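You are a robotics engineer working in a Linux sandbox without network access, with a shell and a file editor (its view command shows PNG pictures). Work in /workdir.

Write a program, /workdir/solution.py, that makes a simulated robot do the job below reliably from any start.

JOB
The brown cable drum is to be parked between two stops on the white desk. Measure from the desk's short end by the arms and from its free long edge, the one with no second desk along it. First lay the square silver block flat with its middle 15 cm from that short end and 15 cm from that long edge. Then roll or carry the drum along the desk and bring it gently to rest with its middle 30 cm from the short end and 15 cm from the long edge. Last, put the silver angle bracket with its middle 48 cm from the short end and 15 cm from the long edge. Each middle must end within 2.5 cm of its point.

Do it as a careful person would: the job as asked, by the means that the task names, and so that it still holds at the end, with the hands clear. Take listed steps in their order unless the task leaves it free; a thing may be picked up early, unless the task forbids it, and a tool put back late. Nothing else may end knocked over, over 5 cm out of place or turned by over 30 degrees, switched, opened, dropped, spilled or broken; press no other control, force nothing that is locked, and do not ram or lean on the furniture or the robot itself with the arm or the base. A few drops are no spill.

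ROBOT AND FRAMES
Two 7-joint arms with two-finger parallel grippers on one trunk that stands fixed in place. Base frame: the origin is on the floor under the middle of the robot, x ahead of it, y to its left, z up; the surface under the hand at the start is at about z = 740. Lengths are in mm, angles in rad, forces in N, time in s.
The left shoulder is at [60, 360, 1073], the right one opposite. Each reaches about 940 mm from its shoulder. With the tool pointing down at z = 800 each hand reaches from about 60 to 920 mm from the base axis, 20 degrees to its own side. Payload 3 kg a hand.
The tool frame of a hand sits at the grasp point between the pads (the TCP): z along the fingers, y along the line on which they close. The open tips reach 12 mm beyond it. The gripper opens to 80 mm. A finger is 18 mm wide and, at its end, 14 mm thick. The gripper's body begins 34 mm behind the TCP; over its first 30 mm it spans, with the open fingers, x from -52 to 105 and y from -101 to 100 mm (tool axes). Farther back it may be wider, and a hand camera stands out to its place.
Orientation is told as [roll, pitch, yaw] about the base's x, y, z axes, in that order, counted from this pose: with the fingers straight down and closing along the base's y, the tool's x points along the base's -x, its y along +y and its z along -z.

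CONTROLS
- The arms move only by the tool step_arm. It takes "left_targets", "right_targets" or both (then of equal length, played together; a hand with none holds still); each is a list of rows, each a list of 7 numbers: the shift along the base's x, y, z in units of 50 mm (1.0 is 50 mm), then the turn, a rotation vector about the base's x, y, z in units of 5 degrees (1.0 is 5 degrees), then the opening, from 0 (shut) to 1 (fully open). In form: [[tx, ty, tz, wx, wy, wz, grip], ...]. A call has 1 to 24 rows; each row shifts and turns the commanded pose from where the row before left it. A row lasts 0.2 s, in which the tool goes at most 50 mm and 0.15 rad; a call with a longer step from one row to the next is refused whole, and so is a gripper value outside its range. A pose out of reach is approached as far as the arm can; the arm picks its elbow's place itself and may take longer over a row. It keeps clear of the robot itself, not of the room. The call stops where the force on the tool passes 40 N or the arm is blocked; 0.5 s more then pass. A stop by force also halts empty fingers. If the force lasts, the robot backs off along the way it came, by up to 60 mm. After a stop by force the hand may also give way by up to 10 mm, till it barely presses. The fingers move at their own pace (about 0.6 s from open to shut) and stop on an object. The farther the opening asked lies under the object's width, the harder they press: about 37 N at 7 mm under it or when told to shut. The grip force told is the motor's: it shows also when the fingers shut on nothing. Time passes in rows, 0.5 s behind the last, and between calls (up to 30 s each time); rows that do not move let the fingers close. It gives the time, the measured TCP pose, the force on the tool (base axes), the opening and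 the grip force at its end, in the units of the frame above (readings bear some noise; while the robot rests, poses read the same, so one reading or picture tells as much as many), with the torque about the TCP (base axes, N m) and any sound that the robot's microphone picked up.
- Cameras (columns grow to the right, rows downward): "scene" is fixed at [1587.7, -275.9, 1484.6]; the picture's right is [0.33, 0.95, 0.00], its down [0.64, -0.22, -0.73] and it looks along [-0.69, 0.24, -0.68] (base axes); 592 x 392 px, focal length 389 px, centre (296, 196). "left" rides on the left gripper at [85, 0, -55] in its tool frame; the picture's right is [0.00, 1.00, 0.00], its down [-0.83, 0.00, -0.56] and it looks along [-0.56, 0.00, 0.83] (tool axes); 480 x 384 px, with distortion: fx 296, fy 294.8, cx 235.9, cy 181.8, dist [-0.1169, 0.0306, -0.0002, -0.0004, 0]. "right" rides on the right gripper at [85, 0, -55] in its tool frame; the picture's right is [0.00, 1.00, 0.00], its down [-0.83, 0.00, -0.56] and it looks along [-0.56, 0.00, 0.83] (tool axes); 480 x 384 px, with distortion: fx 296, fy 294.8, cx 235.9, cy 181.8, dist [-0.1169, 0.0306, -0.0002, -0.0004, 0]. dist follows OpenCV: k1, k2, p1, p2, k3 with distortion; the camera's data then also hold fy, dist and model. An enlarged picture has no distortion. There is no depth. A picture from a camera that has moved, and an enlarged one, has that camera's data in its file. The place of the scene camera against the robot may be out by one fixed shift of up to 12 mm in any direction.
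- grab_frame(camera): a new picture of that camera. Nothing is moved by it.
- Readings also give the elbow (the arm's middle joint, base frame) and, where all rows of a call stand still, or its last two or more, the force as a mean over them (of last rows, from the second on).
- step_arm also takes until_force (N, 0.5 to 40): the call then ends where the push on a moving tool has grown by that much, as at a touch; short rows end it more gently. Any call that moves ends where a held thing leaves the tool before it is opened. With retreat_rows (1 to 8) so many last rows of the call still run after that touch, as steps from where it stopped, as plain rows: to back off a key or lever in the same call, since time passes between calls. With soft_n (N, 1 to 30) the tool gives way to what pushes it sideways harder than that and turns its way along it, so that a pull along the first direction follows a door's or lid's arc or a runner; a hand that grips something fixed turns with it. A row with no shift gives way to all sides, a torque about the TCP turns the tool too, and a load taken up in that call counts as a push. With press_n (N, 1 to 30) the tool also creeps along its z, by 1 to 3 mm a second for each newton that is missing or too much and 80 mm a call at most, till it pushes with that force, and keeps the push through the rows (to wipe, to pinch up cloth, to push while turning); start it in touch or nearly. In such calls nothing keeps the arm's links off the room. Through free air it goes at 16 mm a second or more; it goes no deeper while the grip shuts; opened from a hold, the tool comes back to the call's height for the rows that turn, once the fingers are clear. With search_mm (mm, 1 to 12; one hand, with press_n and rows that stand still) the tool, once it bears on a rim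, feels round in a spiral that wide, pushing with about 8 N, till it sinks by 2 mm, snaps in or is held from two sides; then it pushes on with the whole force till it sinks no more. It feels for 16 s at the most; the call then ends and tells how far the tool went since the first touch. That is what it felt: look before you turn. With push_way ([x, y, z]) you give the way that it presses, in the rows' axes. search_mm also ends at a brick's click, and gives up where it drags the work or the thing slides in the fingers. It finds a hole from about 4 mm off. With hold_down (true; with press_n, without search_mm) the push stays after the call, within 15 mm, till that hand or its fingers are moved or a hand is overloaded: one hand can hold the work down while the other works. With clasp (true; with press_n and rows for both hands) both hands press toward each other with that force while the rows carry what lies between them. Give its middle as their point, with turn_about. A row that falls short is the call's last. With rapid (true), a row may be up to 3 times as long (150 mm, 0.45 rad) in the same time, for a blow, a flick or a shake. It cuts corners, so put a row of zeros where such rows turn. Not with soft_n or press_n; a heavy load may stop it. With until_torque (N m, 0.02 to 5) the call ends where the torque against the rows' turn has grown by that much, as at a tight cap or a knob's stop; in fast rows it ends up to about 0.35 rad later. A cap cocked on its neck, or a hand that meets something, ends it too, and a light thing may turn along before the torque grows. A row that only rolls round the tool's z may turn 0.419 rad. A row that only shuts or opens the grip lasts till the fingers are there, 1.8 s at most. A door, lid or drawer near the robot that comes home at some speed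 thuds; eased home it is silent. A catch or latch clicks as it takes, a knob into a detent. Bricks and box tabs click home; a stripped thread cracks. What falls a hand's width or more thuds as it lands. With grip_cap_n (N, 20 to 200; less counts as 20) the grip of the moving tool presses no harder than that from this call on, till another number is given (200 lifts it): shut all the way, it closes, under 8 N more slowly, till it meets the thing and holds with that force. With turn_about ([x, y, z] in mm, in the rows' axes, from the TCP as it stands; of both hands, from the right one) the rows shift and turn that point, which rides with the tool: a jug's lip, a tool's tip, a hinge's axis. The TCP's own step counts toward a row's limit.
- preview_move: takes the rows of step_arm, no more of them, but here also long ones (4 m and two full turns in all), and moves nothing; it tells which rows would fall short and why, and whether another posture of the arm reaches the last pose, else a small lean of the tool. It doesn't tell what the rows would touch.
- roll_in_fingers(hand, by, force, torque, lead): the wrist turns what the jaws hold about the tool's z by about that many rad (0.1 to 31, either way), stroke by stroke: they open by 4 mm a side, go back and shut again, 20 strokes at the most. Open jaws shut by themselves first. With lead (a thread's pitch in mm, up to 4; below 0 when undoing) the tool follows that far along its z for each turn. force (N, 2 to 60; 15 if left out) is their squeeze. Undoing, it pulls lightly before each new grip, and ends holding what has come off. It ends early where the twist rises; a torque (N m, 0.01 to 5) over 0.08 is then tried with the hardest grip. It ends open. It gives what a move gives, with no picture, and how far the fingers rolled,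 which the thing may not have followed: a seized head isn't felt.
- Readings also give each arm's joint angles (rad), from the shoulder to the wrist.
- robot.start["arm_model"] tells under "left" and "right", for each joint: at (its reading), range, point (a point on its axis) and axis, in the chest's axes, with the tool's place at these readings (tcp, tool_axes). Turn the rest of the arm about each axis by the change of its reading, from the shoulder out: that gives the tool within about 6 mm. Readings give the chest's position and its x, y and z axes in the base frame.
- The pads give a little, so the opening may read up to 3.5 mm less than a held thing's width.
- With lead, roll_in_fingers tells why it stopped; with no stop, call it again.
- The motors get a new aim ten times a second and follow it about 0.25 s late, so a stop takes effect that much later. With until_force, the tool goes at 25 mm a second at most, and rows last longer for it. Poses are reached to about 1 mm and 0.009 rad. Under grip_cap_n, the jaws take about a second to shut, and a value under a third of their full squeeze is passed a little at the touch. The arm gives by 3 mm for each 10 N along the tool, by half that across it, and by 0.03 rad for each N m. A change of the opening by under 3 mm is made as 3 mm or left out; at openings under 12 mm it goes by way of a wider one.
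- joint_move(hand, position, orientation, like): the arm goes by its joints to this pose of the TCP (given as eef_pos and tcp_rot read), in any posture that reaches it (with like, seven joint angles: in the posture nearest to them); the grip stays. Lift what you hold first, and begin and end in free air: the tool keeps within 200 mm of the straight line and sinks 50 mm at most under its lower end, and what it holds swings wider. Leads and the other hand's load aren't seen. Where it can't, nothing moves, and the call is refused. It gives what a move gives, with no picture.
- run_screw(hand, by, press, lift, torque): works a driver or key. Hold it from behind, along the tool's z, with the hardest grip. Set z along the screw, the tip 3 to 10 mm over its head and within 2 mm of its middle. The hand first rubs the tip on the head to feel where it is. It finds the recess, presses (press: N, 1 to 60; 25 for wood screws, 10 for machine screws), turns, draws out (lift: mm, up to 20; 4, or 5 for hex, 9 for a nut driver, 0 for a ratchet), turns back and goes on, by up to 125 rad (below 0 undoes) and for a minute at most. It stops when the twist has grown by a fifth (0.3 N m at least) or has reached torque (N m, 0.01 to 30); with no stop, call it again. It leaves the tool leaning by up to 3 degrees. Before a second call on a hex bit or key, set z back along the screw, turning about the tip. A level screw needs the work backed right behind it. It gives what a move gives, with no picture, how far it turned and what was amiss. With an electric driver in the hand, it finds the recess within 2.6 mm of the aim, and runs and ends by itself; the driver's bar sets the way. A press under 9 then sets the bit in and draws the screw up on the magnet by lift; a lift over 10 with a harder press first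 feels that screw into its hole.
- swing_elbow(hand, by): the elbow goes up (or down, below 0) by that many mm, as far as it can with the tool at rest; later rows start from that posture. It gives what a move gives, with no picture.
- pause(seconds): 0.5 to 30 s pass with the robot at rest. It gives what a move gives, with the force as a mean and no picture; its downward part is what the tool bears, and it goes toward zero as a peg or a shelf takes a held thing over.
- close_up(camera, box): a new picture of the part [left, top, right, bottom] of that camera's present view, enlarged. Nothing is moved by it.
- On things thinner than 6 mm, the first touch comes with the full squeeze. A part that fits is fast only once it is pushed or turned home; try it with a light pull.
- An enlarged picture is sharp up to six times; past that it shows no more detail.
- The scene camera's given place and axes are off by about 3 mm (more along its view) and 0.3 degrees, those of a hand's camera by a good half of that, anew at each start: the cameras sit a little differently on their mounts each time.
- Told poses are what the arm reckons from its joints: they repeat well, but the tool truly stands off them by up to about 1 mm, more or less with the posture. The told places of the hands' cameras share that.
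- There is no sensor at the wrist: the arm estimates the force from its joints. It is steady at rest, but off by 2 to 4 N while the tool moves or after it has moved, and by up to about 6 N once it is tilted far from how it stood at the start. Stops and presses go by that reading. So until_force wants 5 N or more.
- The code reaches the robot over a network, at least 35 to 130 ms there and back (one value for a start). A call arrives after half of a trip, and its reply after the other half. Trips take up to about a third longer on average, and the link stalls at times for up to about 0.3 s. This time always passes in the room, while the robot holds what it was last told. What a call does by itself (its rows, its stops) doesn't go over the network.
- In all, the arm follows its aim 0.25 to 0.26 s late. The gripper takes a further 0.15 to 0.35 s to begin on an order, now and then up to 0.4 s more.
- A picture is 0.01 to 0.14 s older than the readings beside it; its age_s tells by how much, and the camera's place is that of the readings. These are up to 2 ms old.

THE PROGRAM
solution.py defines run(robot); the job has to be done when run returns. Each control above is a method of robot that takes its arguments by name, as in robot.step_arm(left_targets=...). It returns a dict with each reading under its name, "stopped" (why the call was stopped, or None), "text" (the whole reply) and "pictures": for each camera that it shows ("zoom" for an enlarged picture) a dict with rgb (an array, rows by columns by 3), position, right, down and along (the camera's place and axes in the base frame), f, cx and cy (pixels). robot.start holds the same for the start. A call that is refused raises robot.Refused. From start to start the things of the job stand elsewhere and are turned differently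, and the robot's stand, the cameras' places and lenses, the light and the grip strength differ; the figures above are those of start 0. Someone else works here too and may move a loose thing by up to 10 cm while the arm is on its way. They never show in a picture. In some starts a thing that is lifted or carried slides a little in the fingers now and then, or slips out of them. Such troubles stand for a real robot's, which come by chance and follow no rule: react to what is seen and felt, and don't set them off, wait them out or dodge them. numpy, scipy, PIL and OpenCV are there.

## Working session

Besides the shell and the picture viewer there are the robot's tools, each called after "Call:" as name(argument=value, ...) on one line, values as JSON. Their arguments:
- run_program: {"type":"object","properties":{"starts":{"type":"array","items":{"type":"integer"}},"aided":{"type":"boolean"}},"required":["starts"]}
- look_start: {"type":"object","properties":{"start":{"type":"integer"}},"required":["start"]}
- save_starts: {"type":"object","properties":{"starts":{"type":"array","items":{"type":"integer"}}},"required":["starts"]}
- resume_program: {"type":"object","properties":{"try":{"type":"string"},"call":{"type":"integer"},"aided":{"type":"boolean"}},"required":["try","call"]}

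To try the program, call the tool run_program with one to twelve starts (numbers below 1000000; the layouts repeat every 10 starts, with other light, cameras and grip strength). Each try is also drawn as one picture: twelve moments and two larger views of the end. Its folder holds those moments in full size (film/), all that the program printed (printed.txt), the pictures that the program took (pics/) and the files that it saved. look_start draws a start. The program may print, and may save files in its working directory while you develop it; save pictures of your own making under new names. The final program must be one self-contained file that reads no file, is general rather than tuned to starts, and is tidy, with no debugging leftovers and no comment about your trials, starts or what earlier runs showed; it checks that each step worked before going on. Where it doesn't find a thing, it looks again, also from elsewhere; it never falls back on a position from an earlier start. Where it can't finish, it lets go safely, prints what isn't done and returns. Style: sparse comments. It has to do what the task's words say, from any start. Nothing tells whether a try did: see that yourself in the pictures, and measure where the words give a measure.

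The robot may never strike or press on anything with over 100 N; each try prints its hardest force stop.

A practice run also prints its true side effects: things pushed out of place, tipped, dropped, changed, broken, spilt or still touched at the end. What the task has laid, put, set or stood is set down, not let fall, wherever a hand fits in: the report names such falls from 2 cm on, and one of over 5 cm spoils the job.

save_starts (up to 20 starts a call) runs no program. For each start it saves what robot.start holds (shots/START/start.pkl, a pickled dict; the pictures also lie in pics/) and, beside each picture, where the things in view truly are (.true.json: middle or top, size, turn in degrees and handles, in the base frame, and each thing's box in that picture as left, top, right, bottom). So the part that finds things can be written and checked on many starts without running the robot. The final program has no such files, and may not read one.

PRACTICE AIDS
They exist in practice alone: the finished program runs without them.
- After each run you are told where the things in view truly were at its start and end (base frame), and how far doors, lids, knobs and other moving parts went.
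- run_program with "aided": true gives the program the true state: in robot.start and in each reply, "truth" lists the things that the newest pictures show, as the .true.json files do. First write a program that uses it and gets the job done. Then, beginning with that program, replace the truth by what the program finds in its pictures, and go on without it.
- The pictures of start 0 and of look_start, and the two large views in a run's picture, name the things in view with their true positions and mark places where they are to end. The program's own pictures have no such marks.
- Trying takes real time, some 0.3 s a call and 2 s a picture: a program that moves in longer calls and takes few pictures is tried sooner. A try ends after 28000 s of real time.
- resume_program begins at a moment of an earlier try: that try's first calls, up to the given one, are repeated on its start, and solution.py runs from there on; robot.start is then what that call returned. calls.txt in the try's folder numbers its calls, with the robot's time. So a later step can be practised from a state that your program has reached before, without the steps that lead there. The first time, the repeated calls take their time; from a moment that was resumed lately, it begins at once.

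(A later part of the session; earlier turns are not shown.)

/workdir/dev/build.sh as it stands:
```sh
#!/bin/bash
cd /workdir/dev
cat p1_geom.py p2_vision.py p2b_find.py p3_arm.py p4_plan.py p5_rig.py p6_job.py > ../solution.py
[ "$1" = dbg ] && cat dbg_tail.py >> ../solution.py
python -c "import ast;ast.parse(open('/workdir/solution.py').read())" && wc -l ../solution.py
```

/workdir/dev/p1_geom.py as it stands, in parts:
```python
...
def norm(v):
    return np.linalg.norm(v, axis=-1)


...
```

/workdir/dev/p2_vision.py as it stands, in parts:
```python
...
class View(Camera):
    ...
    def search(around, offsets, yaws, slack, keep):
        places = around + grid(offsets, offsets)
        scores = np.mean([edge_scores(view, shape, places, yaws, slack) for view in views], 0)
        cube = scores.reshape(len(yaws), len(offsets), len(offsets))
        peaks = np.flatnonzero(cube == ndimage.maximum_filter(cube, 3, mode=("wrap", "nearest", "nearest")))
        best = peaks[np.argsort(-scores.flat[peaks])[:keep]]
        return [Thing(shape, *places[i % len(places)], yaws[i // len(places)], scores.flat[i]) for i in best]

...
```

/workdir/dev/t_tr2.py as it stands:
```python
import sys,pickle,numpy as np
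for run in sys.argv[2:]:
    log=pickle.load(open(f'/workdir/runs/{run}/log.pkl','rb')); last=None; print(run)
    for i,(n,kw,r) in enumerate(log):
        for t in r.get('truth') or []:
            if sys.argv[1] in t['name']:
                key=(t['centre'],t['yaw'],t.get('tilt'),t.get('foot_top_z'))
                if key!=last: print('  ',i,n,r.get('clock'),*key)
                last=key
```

Call:
run_program(starts=[4030,4031,4032,4033,4034,4035,4036,4037,4038,4039,4045,4046], aided=true)

```text
start 4030: the program ran to its end; ended at 137 s after 95 calls; force stops 0; side effects: none; picture: runs/031_start4030/film.png
truly, at the start (base frame, mm): motor mount block middle [622.0, -146.0, 748.0], turned -13.0 degrees; white desk top [900.0, 100.0, 740.0], turned 90.0 degrees; cable drum middle [707.0, 99.0, 838.0], turned 90.0 degrees; angle bracket middle [649.0, 286.0, 765.0], turned 135.0 degrees; nylon gear middle [950.0, -241.0, 747.0], turned 90.0 degrees
truly, at the end (base frame, mm): motor mount block middle [696.0, -239.0, 748.0], turned 0.0 degrees; white desk top [900.0, 100.0, 740.0], turned 90.0 degrees; cable drum middle [694.0, -90.0, 840.0], turned 90.0 degrees; angle bracket middle [696.0, 91.0, 765.0], turned 90.0 degrees
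Looking again: the block is no longer where it was.
The block stands 2 mm from its point.
The drum stands 2 mm from its point.
The bracket stands 1 mm from its point.
Done.

start 4031: the program ran to its end; ended at 150 s after 100 calls; force stops 0; side effects: none; picture: runs/031_start4031/film.png
truly, at the start (base frame, mm): motor mount block middle [693.0, -136.0, 748.0], turned -47.0 degrees; white desk top [900.0, 0.0, 740.0], turned 90.0 degrees; cable drum middle [725.0, 66.0, 838.0], turned 90.0 degrees; angle bracket middle [670.0, 335.0, 765.0], turned -46.0 degrees
truly, at the end (base frame, mm): motor mount block middle [699.0, -335.0, 748.0], turned -90.0 degrees; white desk top [900.0, 0.0, 740.0], turned 90.0 degrees; cable drum middle [698.0, -187.0, 838.0], turned 90.0 degrees; angle bracket middle [698.0, -7.0, 765.0], turned -90.0 degrees
Looking again: the block is no longer where it was.
The block stands 2 mm from its point.
The drum stands 1 mm from its point.
The bracket stands 2 mm from its point.
Done.

start 4032: the program ran to its end; ended at 153 s after 89 calls; force stops 0; side effects: none; picture: runs/031_start4032/film.png
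truly, at the start (base frame, mm): motor mount block middle [571.0, 15.0, 748.0], turned 46.0 degrees; white desk top [700.0, -250.0, 740.0], turned 0.0 degrees; cable drum middle [617.0, -363.0, 838.0], turned 0.0 degrees; angle bracket middle [861.0, -183.0, 765.0], turned -62.0 degrees; nylon gear middle [383.0, -300.0, 747.0], turned 0.0 degrees
truly, at the end (base frame, mm): motor mount block middle [362.0, -47.0, 748.0], turned 90.0 degrees; white desk top [700.0, -250.0, 740.0], turned 0.0 degrees; cable drum middle [514.0, -49.0, 838.0], turned 0.0 degrees; angle bracket middle [693.0, -49.0, 765.0], turned 64.0 degrees; nylon gear middle [383.0, -300.0, 747.0], turned 0.0 degrees
The block stands 4 mm from its point.
The drum stands 2 mm from its point.
The bracket stands 2 mm from its point.
Done.

start 4033: the program ran to its end; ended at 139 s after 86 calls; force stops 0; side effects: none; picture: runs/031_start4033/film.png
truly, at the start (base frame, mm): motor mount block middle [598.0, 86.0, 748.0], turned 60.0 degrees; white desk top [900.0, 0.0, 740.0], turned 90.0 degrees; cable drum middle [845.0, 146.0, 838.0], turned 90.0 degrees; angle bracket middle [690.0, 242.0, 765.0], turned 159.0 degrees
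truly, at the end (base frame, mm): motor mount block middle [698.0, -338.0, 748.0], turned 90.0 degrees; white desk top [900.0, 0.0, 740.0], turned 90.0 degrees; cable drum middle [697.0, -184.0, 838.0], turned 90.0 degrees; angle bracket middle [696.0, -4.0, 765.0], turned 90.0 degrees
The block stands 1 mm from its point.
The drum stands 3 mm from its point.
The bracket stands 1 mm from its point.
Done.

start 4034: the program ran to its end; ended at 179 s after 110 calls; force stops 0; side effects: none; picture: runs/031_start4034/film.png
truly, at the start (base frame, mm): motor mount block middle [456.0, -18.0, 748.0], turned -159.0 degrees; white desk top [700.0, -200.0, 740.0], turned 0.0 degrees; cable drum middle [642.0, -28.0, 838.0], turned 0.0 degrees; angle bracket middle [779.0, 115.0, 765.0], turned 62.0 degrees
truly, at the end (base frame, mm): motor mount block middle [364.0, 0.0, 748.0], turned -180.0 degrees; white desk top [700.0, -200.0, 740.0], turned 0.0 degrees; cable drum middle [515.0, -2.0, 838.0], turned 0.0 degrees; angle bracket middle [694.0, -2.0, 765.0], turned 180.0 degrees
Looking again: the block is no longer where it was.
The block stands 1 mm from its point.
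The drum stands 2 mm from its point.
The bracket stands 1 mm from its point.
Done.

start 4035: the program ran to its end; ended at 211 s after 119 calls; force stops 0; side effects: none; picture: runs/031_start4035/film.png
truly, at the start (base frame, mm): motor mount block middle [663.0, 18.0, 748.0], turned 129.0 degrees; white desk top [950.0, -50.0, 740.0], turned 90.0 degrees; cable drum middle [748.0, 18.0, 838.0], turned 90.0 degrees; angle bracket middle [698.0, 339.0, 765.0], turned -71.0 degrees
truly, at the end (base frame, mm): motor mount block middle [748.0, -387.0, 748.0], turned 90.0 degrees; white desk top [950.0, -50.0, 740.0], turned 90.0 degrees; cable drum middle [746.0, -236.0, 838.0], turned 90.0 degrees; angle bracket middle [746.0, -59.0, 765.0], turned -90.0 degrees
Looking again: the block is no longer where it was.
The drum stands 341 mm from its point.
The block stands 1 mm from its point.
The drum stands 2 mm from its point.
The bracket stands 1 mm from its point.
Done.

start 4036: the program ran to its end; ended at 213 s after 139 calls; force stops 0; side effects: none; picture: runs/031_start4036/film.png
truly, at the start (base frame, mm): motor mount block middle [802.0, -78.0, 748.0], turned -56.0 degrees; white desk top [900.0, 0.0, 740.0], turned 90.0 degrees; cable drum middle [853.0, 101.0, 838.0], turned 90.0 degrees; angle bracket middle [747.0, 328.0, 765.0], turned -35.0 degrees
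truly, at the end (base frame, mm): motor mount block middle [695.0, -337.0, 748.0], turned -90.0 degrees; white desk top [900.0, 0.0, 740.0], turned 90.0 degrees; cable drum middle [693.0, -184.0, 838.0], turned 90.0 degrees; angle bracket middle [693.0, -7.0, 765.0], turned -90.0 degrees
Looking again: a move was stopped (stopped in row 9 (right hand): the held thing left the tool; the commanded pose is now the measured one).
The block stands 1 mm from its point.
Looking again: the drum has slid in the fingers.
The drum stands 2 mm from its point.
The bracket stands 1 mm from its point.
Done.

start 4037: the program ran to its end; ended at 153 s after 101 calls; force stops 0; side effects: none; picture: runs/031_start4037/film.png
truly, at the start (base frame, mm): motor mount block middle [688.0, -245.0, 748.0], turned 67.0 degrees; white desk top [900.0, 0.0, 740.0], turned 90.0 degrees; cable drum middle [779.0, -78.0, 838.0], turned 90.0 degrees; angle bracket middle [743.0, 400.0, 765.0], turned -51.0 degrees
truly, at the end (base frame, mm): motor mount block middle [700.0, -334.0, 748.0], turned 90.0 degrees; white desk top [900.0, 0.0, 740.0], turned 90.0 degrees; cable drum middle [697.0, -189.0, 838.0], turned 90.0 degrees; angle bracket middle [697.0, -6.0, 765.0], turned -90.0 degrees
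Looking again: a move was stopped (stopped in row 13 (right hand): the held thing left the tool; the commanded pose is now the measured one).
The block stands 1 mm from its point.
The drum stands 2 mm from its point.
The bracket stands 1 mm from its point.
Done.

start 4038: the program ran to its end; ended at 154 s after 87 calls; force stops 0; side effects: none; picture: runs/031_start4038/film.png
truly, at the start (base frame, mm): motor mount block middle [539.0, -56.0, 748.0], turned -100.0 degrees; white desk top [700.0, -200.0, 740.0], turned 0.0 degrees; cable drum middle [750.0, -64.0, 838.0], turned 0.0 degrees; angle bracket middle [756.0, 20.0, 765.0], turned 126.0 degrees; nylon gear middle [360.0, -250.0, 747.0], turned 0.0 degrees
truly, at the end (base frame, mm): motor mount block middle [366.0, 1.0, 748.0], turned -90.0 degrees; white desk top [700.0, -200.0, 740.0], turned 0.0 degrees; cable drum middle [512.0, 1.0, 838.0], turned 0.0 degrees; angle bracket middle [689.0, -1.0, 765.0], turned 30.0 degrees
The block stands 2 mm from its point.
The drum stands 1 mm from its point.
The bracket stands 3 mm from its point.
Done.

start 4039: the program ran to its end; ended at 151 s after 93 calls; force stops 0; side effects: none; picture: runs/031_start4039/film.png
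truly, at the start (base frame, mm): motor mount block middle [580.0, -188.0, 748.0], turned -170.0 degrees; white desk top [700.0, -150.0, 740.0], turned 0.0 degrees; cable drum middle [828.0, -380.0, 838.0], turned 0.0 degrees; angle bracket middle [650.0, -109.0, 765.0], turned 64.0 degrees; nylon gear middle [450.0, -338.0, 747.0], turned 0.0 degrees
truly, at the end (base frame, mm): motor mount block middle [364.0, 50.0, 748.0], turned -180.0 degrees; white desk top [700.0, -150.0, 740.0], turned 0.0 degrees; cable drum middle [517.0, 53.0, 840.0], turned -1.0 degrees; angle bracket middle [688.0, 54.0, 765.0], turned 44.0 degrees; nylon gear middle [450.0, -338.0, 747.0], turned 0.0 degrees
truly, parts that move: blue tool box lid turns from 0 (shut) to 100 (open) degrees: -0 at the start, -0 to -0 on the way, -0 at the end
The block stands 1 mm from its point.
The drum stands 1 mm from its point.
The bracket stands 1 mm from its point.
Done.

start 4045: the program ran to its end; ended at 197 s after 127 calls; force stops 0; side effects: none; picture: runs/031_start4045/film.png
truly, at the start (base frame, mm): motor mount block middle [663.0, 18.0, 748.0], turned 129.0 degrees; white desk top [950.0, -50.0, 740.0], turned 90.0 degrees; cable drum middle [748.0, 18.0, 838.0], turned 90.0 degrees; angle bracket middle [698.0, 339.0, 765.0], turned -71.0 degrees
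truly, at the end (base frame, mm): motor mount block middle [746.0, -384.0, 748.0], turned 90.0 degrees; white desk top [950.0, -50.0, 740.0], turned 90.0 degrees; cable drum middle [748.0, -235.0, 838.0], turned 90.0 degrees; angle bracket middle [748.0, -58.0, 765.0], turned -90.0 degrees
The block stands 1 mm from its point.
Looking again: the drum has slid in the fingers.
The drum stands 1 mm from its point.
The bracket stands 2 mm from its point.
Done.

start 4046: the program ran to its end; ended at 133 s after 81 calls; force stops 0; side effects: none; picture: runs/031_start4046/film.png
truly, at the start (base frame, mm): motor mount block middle [802.0, -78.0, 748.0], turned -56.0 degrees; white desk top [900.0, 0.0, 740.0], turned 90.0 degrees; cable drum middle [853.0, 101.0, 838.0], turned 90.0 degrees; angle bracket middle [747.0, 328.0, 765.0], turned -35.0 degrees
truly, at the end (base frame, mm): motor mount block middle [696.0, -339.0, 748.0], turned -89.0 degrees; white desk top [900.0, 0.0, 740.0], turned 90.0 degrees; cable drum middle [695.0, -192.0, 840.0], turned 91.0 degrees; angle bracket middle [692.0, -13.0, 765.0], turned -90.0 degrees
The block stands 2 mm from its point.
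The drum stands 2 mm from its point.
The bracket stands 2 mm from its point.
Done.
```

View /workdir/runs/031_start4035/film.png

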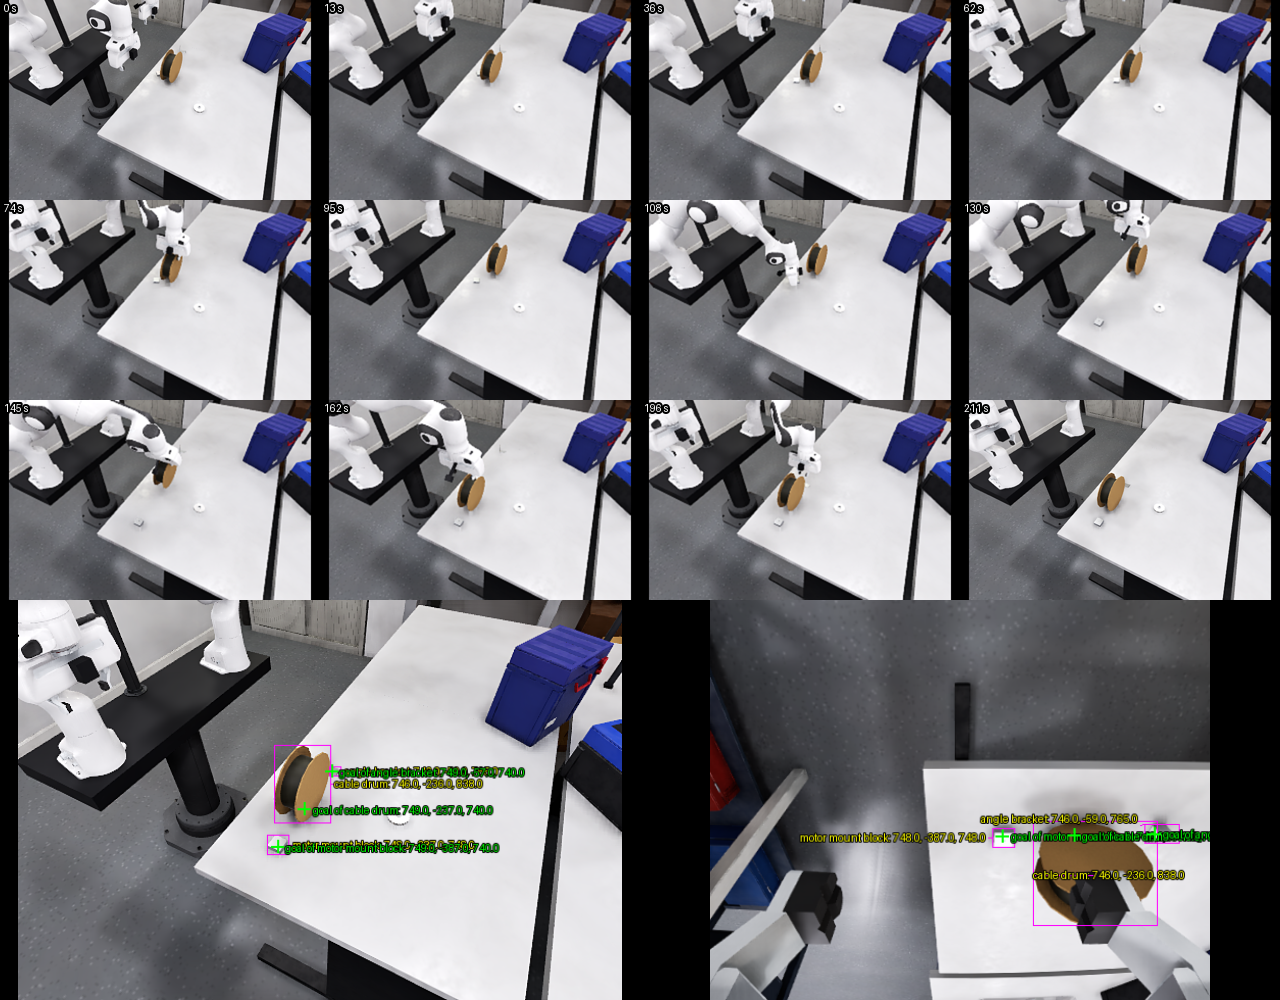

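```bash
cd /workdir; grep "PLAN\|>>>" runs/031_start4035/notes.txt | cut -c1-220; cd dev; python t_tr2.py block 031_start4035 | head -5; grep -l "blocked\|force on" /workdir/runs/031*/notes.txt; cat t_final.py
```

```text
  PLAN block right open=78 pick=[660.0, 16.0, 757.0] [0.0, -20.0, 9.0] place=[745.0, -386.0, 757.0] [0.0, -20.0, -30.0] via=[[660.0, -246.0, 782.0]] cost=7.0 clutter=[[990.0, -150.0]] corner=[589.9, -541.6] yaw=90.1
>>> Looking again: the block is no longer where it was.
  PLAN drum left open=80 pick=[747.0, 17.0, 909.0] [0.0, 0.0, -90.0] place=[747.0, 107.0, 909.0] [0.0, 0.0, -90.0] via=[] cost=0.4 clutter=[[987.0, -149.0]] corner=[589.9, -541.6] yaw=90.1
>>> The drum stands 341 mm from its point.
  PLAN block right open=66 pick=[676.0, -55.0, 756.0] [0.0, -10.0, 24.0] place=[746.0, -387.0, 756.0] [0.0, -10.0, 0.0] via=[] cost=1.9 clutter=[[987.0, -149.0]] corner=[589.9, -541.6] yaw=90.1
>>> The block stands 1 mm from its point.
  PLAN drum right open=80 pick=[748.0, 88.0, 912.0] [0.0, -30.0, 90.0] place=[747.0, -250.0, 912.0] [0.0, -30.0, 90.0] via=[] cost=1.8 clutter=[[987.0, -149.0]] corner=[589.9, -541.6] yaw=90.1
>>> The drum stands 2 mm from its point.
  PLAN bracket left open=36 pick=[675.0, 331.0, 767.0] [0.0, -10.0, -72.0] place=[723.0, -57.0, 767.0] [0.0, -10.0, -90.0] via=[] cost=0.7 clutter=[[987.0, -149.0]] corner=[589.9, -541.6] yaw=90.1
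>>> The bracket stands 1 mm from its point.
>>> Done.
031_start4035
   0 start 0.0 [663.0, 18.0, 748.0] 129.0 0 [740.0, 756.0]
   20 step_arm 27.9 [667.0, -2.0, 748.0] 122.0 0 [740.0, 756.0]
   21 close_up None [675.0, -41.0, 748.0] 114.0 0 [740.0, 756.0]
   22 step_arm 30.3 [677.0, -53.0, 748.0] 114.0 0 [740.0, 756.0]
/workdir/runs/031_start4030/notes.txt
/workdir/runs/031_start4031/notes.txt
/workdir/runs/031_start4032/notes.txt
/workdir/runs/031_start4033/notes.txt
/workdir/runs/031_start4034/notes.txt
/workdir/runs/031_start4035/notes.txt
/workdir/runs/031_start4036/notes.txt
/workdir/runs/031_start4037/notes.txt
/workdir/runs/031_start4038/notes.txt
/workdir/runs/031_start4039/notes.txt
/workdir/runs/031_start4045/notes.txt
/workdir/runs/031_start4046/notes.txt
import numpy as np
G={0:[(699,-237),(699,-87),(699,93)],5:[(749,-387),(749,-237),(749,-57)],2:[(363,-49),(513,-49),(693,-49)],9:[(363,51),(513,51),(693,51)]}
for l in (1,3,6,7): G[l]=[(699,-337),(699,-187),(699,-7)]
for l in (4,8): G[l]=[(363,1),(513,1),(693,1)]
E={200:[(696,-235),(694,-87),(694,96)],201:[(695,-336),(693,-182),(692,-7)],202:[(364,-46),(512,-46),(693,-41)],203:[(697,-335),(696,-188),(696,-8)],
204:[(363,6),(512,2),(693,3)],205:[(743,-388),(743,-230),(744,-58)],206:[(691,-337),(692,-183),(693,-8)],207:[(696,-338),(694,-189),(693,-8)],
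208:[(362,3),(517,2),(697,4)],209:[(364,57),(512,56),(695,57)],210:[(694,-235),(693,-90),(693,94)],211:[(691,-337),(691,-185),(692,-8)]}
for s,e in E.items(): print(s, np.round(np.linalg.norm(np.array(e)-np.array(G[s%10]),axis=1),1))
```

```bash
cd /workdir; grep -c "blocked" runs/031*/notes.txt; cd dev; ./build.sh; rm -rf bak31; mkdir bak31; cp p*.py ../solution.py bak31/; tail -22 ../solution.py; grep -n "truth\|open(\|pickle\|start0" ../solution.py; awk 'length>122' ../solution.py | wc -l; python -m pyflakes ../solution.py 2>&1 | head
```

```text
runs/031_start4030/notes.txt:0
runs/031_start4031/notes.txt:0
runs/031_start4032/notes.txt:0
runs/031_start4033/notes.txt:0
runs/031_start4034/notes.txt:0
runs/031_start4035/notes.txt:0
runs/031_start4036/notes.txt:0
runs/031_start4037/notes.txt:0
runs/031_start4038/notes.txt:0
runs/031_start4039/notes.txt:0
runs/031_start4045/notes.txt:0
runs/031_start4046/notes.txt:0
1312 ../solution.py
            name, plan = self.next_move(list(itertools.takewhile(self.things.__contains__, self.due)))
            self.unfinished.append(plan)
            self.carry_out(name, plan)
            self.unfinished.pop()


def run(robot):
    job, failures = Job(robot), (Trouble, robot.Refused)
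    for _ in range(MOST_ROUNDS):
        try:
            job.advance()
        except failures as trouble:
            print(f"Looking again: {trouble}.")
            job.things, job.setbacks = {}, job.setbacks + 1
        if not job.due or job.setbacks >= MOST_SETBACKS:
            break
    try:
        job.let_go()
        job.rig.spread(PARK)
    except failures as trouble:
        print(f"The hands could not be parked: {trouble}.")
    print("Not done: " + ", ".join(job.due) if job.due else "Done.")
0
python3.13: No module named pyflakes
```

Call:
run_program(starts=[5000,5001,5002,5003,5004,5005,5006,5007,5008,5009,5015,5016])

```text
start 5000: the program ran to its end; ended at 117 s after 74 calls; force stops 0; side effects: none; picture: runs/032_start5000/film.png
truly, at the start (base frame, mm): motor mount block middle [622.0, -146.0, 748.0], turned -13.0 degrees; white desk top [900.0, 100.0, 740.0], turned 90.0 degrees; cable drum middle [707.0, 99.0, 838.0], turned 90.0 degrees; angle bracket middle [649.0, 286.0, 765.0], turned 135.0 degrees
truly, at the end (base frame, mm): motor mount block middle [696.0, -238.0, 748.0], turned 0.0 degrees; white desk top [900.0, 100.0, 740.0], turned 90.0 degrees; cable drum middle [699.0, -87.0, 838.0], turned 90.0 degrees; angle bracket middle [698.0, 92.0, 765.0], turned 90.0 degrees
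The block stands 2 mm from its point.
The drum stands 2 mm from its point.
The bracket stands 2 mm from its point.
Done.

start 5001: the program ran to its end; ended at 126 s after 78 calls; force stops 0; side effects: none; picture: runs/032_start5001/film.png
truly, at the start (base frame, mm): motor mount block middle [693.0, -136.0, 748.0], turned -47.0 degrees; white desk top [900.0, 0.0, 740.0], turned 90.0 degrees; cable drum middle [725.0, 66.0, 838.0], turned 90.0 degrees; angle bracket middle [670.0, 335.0, 765.0], turned -46.0 degrees
truly, at the end (base frame, mm): motor mount block middle [694.0, -337.0, 748.0], turned -90.0 degrees; white desk top [900.0, 0.0, 740.0], turned 90.0 degrees; cable drum middle [697.0, -189.0, 838.0], turned 90.0 degrees; angle bracket middle [696.0, -8.0, 765.0], turned -90.0 degrees
The block stands 1 mm from its point.
The drum stands 1 mm from its point.
The bracket stands 3 mm from its point.
Done.

start 5002: the program ran to its end; ended at 175 s after 112 calls; force stops 0; side effects: none; picture: runs/032_start5002/film.png
truly, at the start (base frame, mm): motor mount block middle [571.0, 15.0, 748.0], turned 46.0 degrees; white desk top [700.0, -250.0, 740.0], turned 0.0 degrees; cable drum middle [617.0, -363.0, 838.0], turned 0.0 degrees; angle bracket middle [861.0, -183.0, 765.0], turned -62.0 degrees; nylon gear middle [383.0, -300.0, 747.0], turned 0.0 degrees
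truly, at the end (base frame, mm): motor mount block middle [362.0, -43.0, 748.0], turned 90.0 degrees; white desk top [700.0, -250.0, 740.0], turned 0.0 degrees; cable drum middle [513.0, -45.0, 840.0], turned 0.0 degrees; angle bracket middle [693.0, -43.0, 765.0], turned 61.0 degrees; nylon gear middle [383.0, -300.0, 747.0], turned 0.0 degrees
Looking again: the block is no longer where it was.
The block stands 1 mm from its point.
The drum stands 1 mm from its point.
The bracket stands 2 mm from its point.
Done.

start 5003: the program ran to its end; ended at 133 s after 82 calls; force stops 0; side effects: none; picture: runs/032_start5003/film.png
truly, at the start (base frame, mm): motor mount block middle [598.0, 86.0, 748.0], turned 60.0 degrees; white desk top [900.0, 0.0, 740.0], turned 90.0 degrees; cable drum middle [845.0, 146.0, 838.0], turned 90.0 degrees; angle bracket middle [690.0, 242.0, 765.0], turned 159.0 degrees; nylon gear middle [950.0, -113.0, 747.0], turned 90.0 degrees
truly, at the end (base frame, mm): motor mount block middle [699.0, -335.0, 748.0], turned 90.0 degrees; white desk top [900.0, 0.0, 740.0], turned 90.0 degrees; cable drum middle [699.0, -185.0, 838.0], turned 89.0 degrees; angle bracket middle [700.0, -4.0, 765.0], turned 90.0 degrees
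The block stands 3 mm from its point.
The drum stands 1 mm from its point.
The bracket stands 1 mm from its point.
Done.

start 5004: the program ran to its end; ended at 156 s after 84 calls; force stops 0; side effects: none; picture: runs/032_start5004/film.png
truly, at the start (base frame, mm): motor mount block middle [456.0, -18.0, 748.0], turned -159.0 degrees; white desk top [700.0, -200.0, 740.0], turned 0.0 degrees; cable drum middle [642.0, -28.0, 838.0], turned 0.0 degrees; angle bracket middle [779.0, 115.0, 765.0], turned 62.0 degrees; nylon gear middle [450.0, -185.0, 747.0], turned 0.0 degrees
truly, at the end (base frame, mm): motor mount block middle [364.0, 4.0, 748.0], turned -180.0 degrees; white desk top [700.0, -200.0, 740.0], turned 0.0 degrees; cable drum middle [516.0, 2.0, 840.0], turned 0.0 degrees; angle bracket middle [693.0, 3.0, 765.0], turned 180.0 degrees
The block stands 2 mm from its point.
The drum stands 1 mm from its point.
The bracket stands 3 mm from its point.
Done.

start 5005: the program ran to its end; ended at 197 s after 125 calls; force stops 0; side effects: none; picture: runs/032_start5005/film.png
truly, at the start (base frame, mm): motor mount block middle [663.0, 18.0, 748.0], turned 129.0 degrees; white desk top [950.0, -50.0, 740.0], turned 90.0 degrees; cable drum middle [748.0, 18.0, 838.0], turned 90.0 degrees; angle bracket middle [698.0, 339.0, 765.0], turned -71.0 degrees
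truly, at the end (base frame, mm): motor mount block middle [747.0, -388.0, 748.0], turned 91.0 degrees; white desk top [950.0, -50.0, 740.0], turned 90.0 degrees; cable drum middle [747.0, -234.0, 840.0], turned 89.0 degrees; angle bracket middle [746.0, -61.0, 765.0], turned -89.0 degrees
The block stands 1 mm from its point.
Looking again: the drum has slid in the fingers.
The drum stands 4 mm from its point.
The bracket stands 2 mm from its point.
Done.

start 5006: the program ran to its end; ended at 137 s after 86 calls; force stops 0; side effects: none; picture: runs/032_start5006/film.png
truly, at the start (base frame, mm): motor mount block middle [802.0, -78.0, 748.0], turned -56.0 degrees; white desk top [900.0, 0.0, 740.0], turned 90.0 degrees; cable drum middle [853.0, 101.0, 838.0], turned 90.0 degrees; angle bracket middle [747.0, 328.0, 765.0], turned -35.0 degrees
truly, at the end (base frame, mm): motor mount block middle [702.0, -339.0, 748.0], turned -90.0 degrees; white desk top [900.0, 0.0, 740.0], turned 90.0 degrees; cable drum middle [699.0, -193.0, 838.0], turned 90.0 degrees; angle bracket middle [698.0, -11.0, 765.0], turned -90.0 degrees
The block stands 2 mm from its point.
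The drum stands 2 mm from its point.
The bracket stands 1 mm from its point.
Done.

start 5007: the program ran to its end; ended at 123 s after 75 calls; force stops 0; side effects: none; picture: runs/032_start5007/film.png
truly, at the start (base frame, mm): motor mount block middle [688.0, -245.0, 748.0], turned 67.0 degrees; white desk top [900.0, 0.0, 740.0], turned 90.0 degrees; cable drum middle [779.0, -78.0, 838.0], turned 90.0 degrees; angle bracket middle [743.0, 400.0, 765.0], turned -51.0 degrees
truly, at the end (base frame, mm): motor mount block middle [697.0, -334.0, 748.0], turned 90.0 degrees; white desk top [900.0, 0.0, 740.0], turned 90.0 degrees; cable drum middle [699.0, -184.0, 840.0], turned 90.0 degrees; angle bracket middle [699.0, -7.0, 765.0], turned -90.0 degrees
The block stands 1 mm from its point.
The drum stands 2 mm from its point.
The bracket stands 1 mm from its point.
Done.

start 5008: the program ran to its end; ended at 148 s after 87 calls; force stops 0; side effects: none; picture: runs/032_start5008/film.png
truly, at the start (base frame, mm): motor mount block middle [539.0, -56.0, 748.0], turned -100.0 degrees; white desk top [700.0, -200.0, 740.0], turned 0.0 degrees; cable drum middle [750.0, -64.0, 838.0], turned 0.0 degrees; angle bracket middle [756.0, 20.0, 765.0], turned 126.0 degrees; nylon gear middle [360.0, -250.0, 747.0], turned 0.0 degrees
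truly, at the end (base frame, mm): motor mount block middle [364.0, 4.0, 748.0], turned -91.0 degrees; white desk top [700.0, -200.0, 740.0], turned 0.0 degrees; cable drum middle [518.0, 3.0, 838.0], turned 0.0 degrees; angle bracket middle [695.0, 4.0, 765.0], turned 30.0 degrees
The block stands 1 mm from its point.
The drum stands 3 mm from its point.
The bracket stands 1 mm from its point.
Done.

start 5009: the program ran to its end; ended at 156 s after 92 calls; force stops 0; side effects: none; picture: runs/032_start5009/film.png
truly, at the start (base frame, mm): motor mount block middle [580.0, -188.0, 748.0], turned -170.0 degrees; white desk top [700.0, -150.0, 740.0], turned 0.0 degrees; cable drum middle [828.0, -380.0, 838.0], turned 0.0 degrees; angle bracket middle [650.0, -109.0, 765.0], turned 64.0 degrees; nylon gear middle [450.0, -338.0, 747.0], turned 0.0 degrees
truly, at the end (base frame, mm): motor mount block middle [361.0, 51.0, 748.0], turned 179.0 degrees; white desk top [700.0, -150.0, 740.0], turned 0.0 degrees; cable drum middle [514.0, 53.0, 838.0], turned 0.0 degrees; angle bracket middle [694.0, 49.0, 765.0], turned 60.0 degrees; nylon gear middle [450.0, -338.0, 747.0], turned 0.0 degrees
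truly, parts that move: blue tool box lid turns from 0 (shut) to 100 (open) degrees: -0 at the start, -0 to -0 on the way, -0 at the end
The block stands 1 mm from its point.
The drum stands 1 mm from its point.
The bracket stands 2 mm from its point.
Done.

start 5015: the program ran to its end; ended at 321 s after 180 calls; force stops 0; side effects: none; picture: runs/032_start5015/film.png
truly, at the start (base frame, mm): motor mount block middle [663.0, 18.0, 748.0], turned 129.0 degrees; white desk top [950.0, -50.0, 740.0], turned 90.0 degrees; cable drum middle [748.0, 18.0, 838.0], turned 90.0 degrees; angle bracket middle [698.0, 339.0, 765.0], turned -71.0 degrees
truly, at the end (base frame, mm): motor mount block middle [749.0, -383.0, 748.0], turned 105.0 degrees; white desk top [950.0, -50.0, 740.0], turned 90.0 degrees; cable drum middle [748.0, -227.0, 838.0], turned 90.0 degrees; angle bracket middle [748.0, -55.0, 765.0], turned -90.0 degrees
Looking again: the block is no longer where it was.
The block stands 379 mm from its point.
Looking again: a move was stopped (stopped in row 3 (right hand): the held thing left the tool; the commanded pose is now the measured one).
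Looking again: a move was stopped (stopped in row 6 (right hand): the held thing left the tool; the commanded pose is now the measured one).
The block stands 1 mm from its point.
The drum stands 4 mm from its point.
The bracket stands 1 mm from its point.
Done.

start 5016: the program ran to its end; ended at 267 s after 190 calls; force stops 0; side effects: none; picture: runs/032_start5016/film.png
truly, at the start (base frame, mm): motor mount block middle [802.0, -78.0, 748.0], turned -56.0 degrees; white desk top [900.0, 0.0, 740.0], turned 90.0 degrees; cable drum middle [853.0, 101.0, 838.0], turned 90.0 degrees; angle bracket middle [747.0, 328.0, 765.0], turned -35.0 degrees
truly, at the end (base frame, mm): motor mount block middle [695.0, -334.0, 748.0], turned -90.0 degrees; white desk top [900.0, 0.0, 740.0], turned 90.0 degrees; cable drum middle [697.0, -185.0, 838.0], turned 90.0 degrees; angle bracket middle [695.0, -8.0, 765.0], turned -90.0 degrees
Looking again: the block is no longer where it was.
Looking again: a move was stopped (stopped in row 3 (right hand): the held thing left the tool; the commanded pose is now the measured one).
The block stands 2 mm from its point.
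Looking again: the drum has slid in the fingers.
The drum stands 1 mm from its point.
The bracket stands 0 mm from its point.
Done.
```

```bash
cd /workdir/dev; python - <<'E'
import numpy as np
G={0:[(699,-237),(699,-87),(699,93)],5:[(749,-387),(749,-237),(749,-57)],2:[(363,-49),(513,-49),(693,-49)],9:[(363,51),(513,51),(693,51)]}
for l in (1,3,6,7): G[l]=[(699,-337),(699,-187),(699,-7)]
for l in (4,8): G[l]=[(363,1),(513,1),(693,1)]
E={5000:[(696,-238),(699,-87),(698,92)],5001:[(694,-337),(697,-189),(696,-8)],5002:[(362,-43),(513,-45),(693,-43)],5003:[(699,-335),(699,-185),(700,-4)],
5004:[(364,4),(516,2),(693,3)],5005:[(747,-388),(747,-234),(746,-61)],5006:[(702,-339),(699,-193),(698,-11)],5007:[(697,-334),(699,-184),(699,-7)],
5008:[(364,4),(518,3),(695,4)],5009:[(361,51),(514,53),(694,49)],5015:[(749,-383),(748,-227),(748,-55)],5016:[(695,-334),(697,-185),(695,-8)]}
for s,e in E.items(): print(s, np.round(np.linalg.norm(np.array(e)-np.array(G[s%10]),axis=1),1))
E
cut -c1-200 /workdir/runs/032_start5015/calls.txt | sed -n 1,130p
```

```text
5000 [3.2 0.  1.4]
5001 [5.  2.8 3.2]
5002 [6.1 4.  6. ]
5003 [2.  2.  3.2]
5004 [3.2 3.2 2. ]
5005 [2.2 3.6 5. ]
5006 [3.6 6.  4.1]
5007 [3.6 3.  0. ]
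5008 [3.2 5.4 3.6]
5009 [2.  2.2 2.2]
5015 [ 4.  10.   2.2]
5016 [5.  2.8 4.1]
1 2.4 s step_arm
2 2.5 s grab_frame
3 2.7 s grab_frame
4 4.8 s step_arm
5 4.9 s grab_frame
6 5.1 s grab_frame
7 5.2 s grab_frame
8 6.7 s close_up
9 6.9 s close_up
10 7.7 s close_up
11 8.7 s close_up
12 8.8 s close_up
13 10.4 s close_up
14 14.0 s step_arm
15 18.5 s step_arm
16 18.6 s grab_frame
17 27.7 s step_arm
18 27.8 s close_up
19 28.1 s close_up
20 31.1 s step_arm
21 31.3 s close_up
22 33.5 s step_arm
23 37.4 s step_arm
24 37.5 s grab_frame
25 37.7 s grab_frame
26 40.5 s step_arm
27 40.6 s grab_frame
28 40.8 s grab_frame
29 40.9 s grab_frame
30 42.0 s close_up
31 42.1 s close_up
32 43.0 s close_up
33 43.2 s close_up
34 44.7 s close_up
35 45.5 s close_up
36 46.4 s close_up
37 46.6 s close_up
38 80.4 s step_arm
39 82.8 s step_arm
40 83.0 s close_up
41 83.3 s close_up
42 83.8 s close_up
43 87.0 s step_arm
44 87.1 s close_up
45 88.3 s step_arm
46 91.2 s step_arm
47 93.1 s step_arm
48 94.4 s step_arm
49 96.8 s step_arm
50 100.1 s step_arm
51 102.0 s step_arm
52 103.9 s step_arm
53 104.0 s close_up
54 108.2 s step_arm
55 113.1 s step_arm
56 117.7 s step_arm
57 117.9 s close_up
58 118.2 s close_up
59 120.8 s step_arm
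60 120.9 s close_up
61 122.1 s step_arm
62 125.0 s step_arm
63 126.8 s step_arm
64 128.2 s step_arm
65 130.5 s step_arm
66 132.1 s step_arm
67 134.3 s step_arm
68 136.2 s step_arm
69 138.2 s step_arm
70 141.9 s step_arm
71 142.0 s grab_frame
72 142.2 s grab_frame
73 145.0 s step_arm
74 145.2 s grab_frame
75 145.3 s grab_frame
76 145.7 s grab_frame
77 146.8 s close_up
78 146.9 s close_up
79 147.8 s close_up
80 148.7 s close_up
81 148.9 s close_up
82 150.4 s close_up
83 157.8 s step_arm
84 160.5 s step_arm
85 160.7 s close_up
86 161.0 s close_up
87 163.9 s step_arm
88 164.1 s close_up
89 165.3 s step_arm
90 168.2 s step_arm
91 170.3 s step_arm
92 171.5 s step_arm
93 173.2 s step_arm
94 175.1 s step_arm
95 177.3 s step_arm
96 179.2 s step_arm
97 182.6 s step_arm
98 182.7 s grab_frame
99 182.9 s grab_frame
100 185.0 s step_arm
101 185.1 s grab_frame
102 185.3 s grab_frame
103 185.4 s grab_frame
104 186.6 s close_up
105 186.8 s close_up
106 187.6 s close_up
107 188.5 s close_up
108 188.6 s close_up
109 190.2 s close_up
110 191.1 s close_up
111 191.2 s close_up
112 195.5 s step_arm
113 198.2 s step_arm
114 198.3 s close_up
115 203.3 s step_arm
116 203.4 s close_up
117 203.7 s close_up
118 206.9 s step_arm
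119 207.0 s close_up
120 208.2 s step_arm
121 211.2 s step_arm
122 213.0 s step_arm
123 214.2 s step_arm
124 217.5 s step_arm
125 220.7 s step_arm
126 223.6 s step_arm
127 226.9 s step_arm
128 228.9 s step_arm
129 230.9 s step_arm
130 231.1 s close_up
```

View /workdir/runs/032_start5015/film.png

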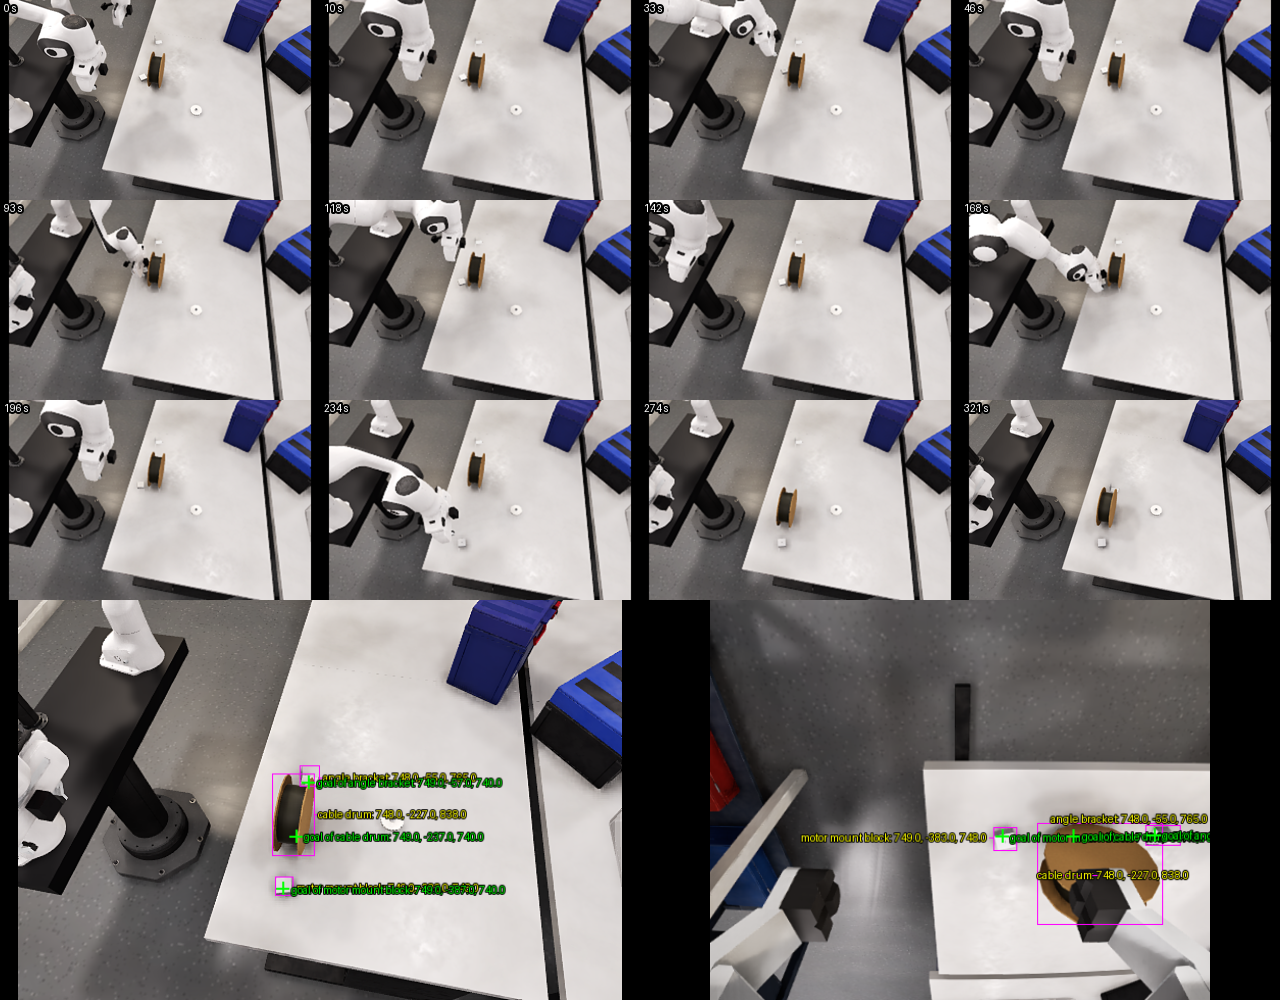

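```bash
cd /workdir; python - <<'E'
import glob,re,collections,ast
stat=collections.defaultdict(lambda:[0,0,0])
for f in sorted(glob.glob('runs/*/notes.txt')):
    if int(f[5:8])<12: continue
    L=open(f).read().split('\n')
    idx=[i for i,l in enumerate(L) if l.startswith('  PLAN')]+[len(L)]
    for a,b in zip(idx,idx[1:]):
        m=re.match(r'  PLAN (\w+) (\w+) open=(\d+) pick=(\[.*?\]) (\[.*?\])',L[a])
        if not m or m[1]=='drum': continue
        pitch=ast.literal_eval(m[5])[1]
        seg=L[a+1:b]
        cut=[i for i,l in enumerate(seg) if l.startswith('>>>')]
        seg=seg[:cut[0]+1] if cut else seg
        gr=[i for i,l in enumerate(seg) if (g:=re.search(r' g=([\d.]+)',l)) and float(g[1])>10]
        if not gr: continue
        k=(m[1],int(m[3]),abs(int(pitch)))
        stat[k][0]+=1
        lost=[i for i,l in enumerate(seg) if 'left the tool' in l or 'not in the fingers' in l]
        if lost:
            stat[k][1]+=1
            stat[k][2]+= lost[0]<=gr[0]+1
for k in sorted(stat): print(k,'grips %d lost %d (at lift %d)'%tuple(stat[k]))
E
```

```text
('block', 66, 0) grips 146 lost 41 (at lift 12)
('block', 66, 10) grips 22 lost 7 (at lift 2)
('block', 66, 20) grips 3 lost 1 (at lift 0)
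('block', 66, 40) grips 3 lost 1 (at lift 1)
('block', 78, 20) grips 14 lost 5 (at lift 2)
('block', 78, 40) grips 15 lost 3 (at lift 3)
('bracket', 36, 0) grips 64 lost 0 (at lift 0)
('bracket', 36, 10) grips 39 lost 0 (at lift 0)
('bracket', 36, 35) grips 8 lost 0 (at lift 0)
('bracket', 36, 50) grips 1 lost 0 (at lift 0)
('bracket', 56, 10) grips 26 lost 0 (at lift 0)
('bracket', 56, 35) grips 4 lost 0 (at lift 0)
('bracket', 56, 60) grips 5 lost 0 (at lift 0)
```

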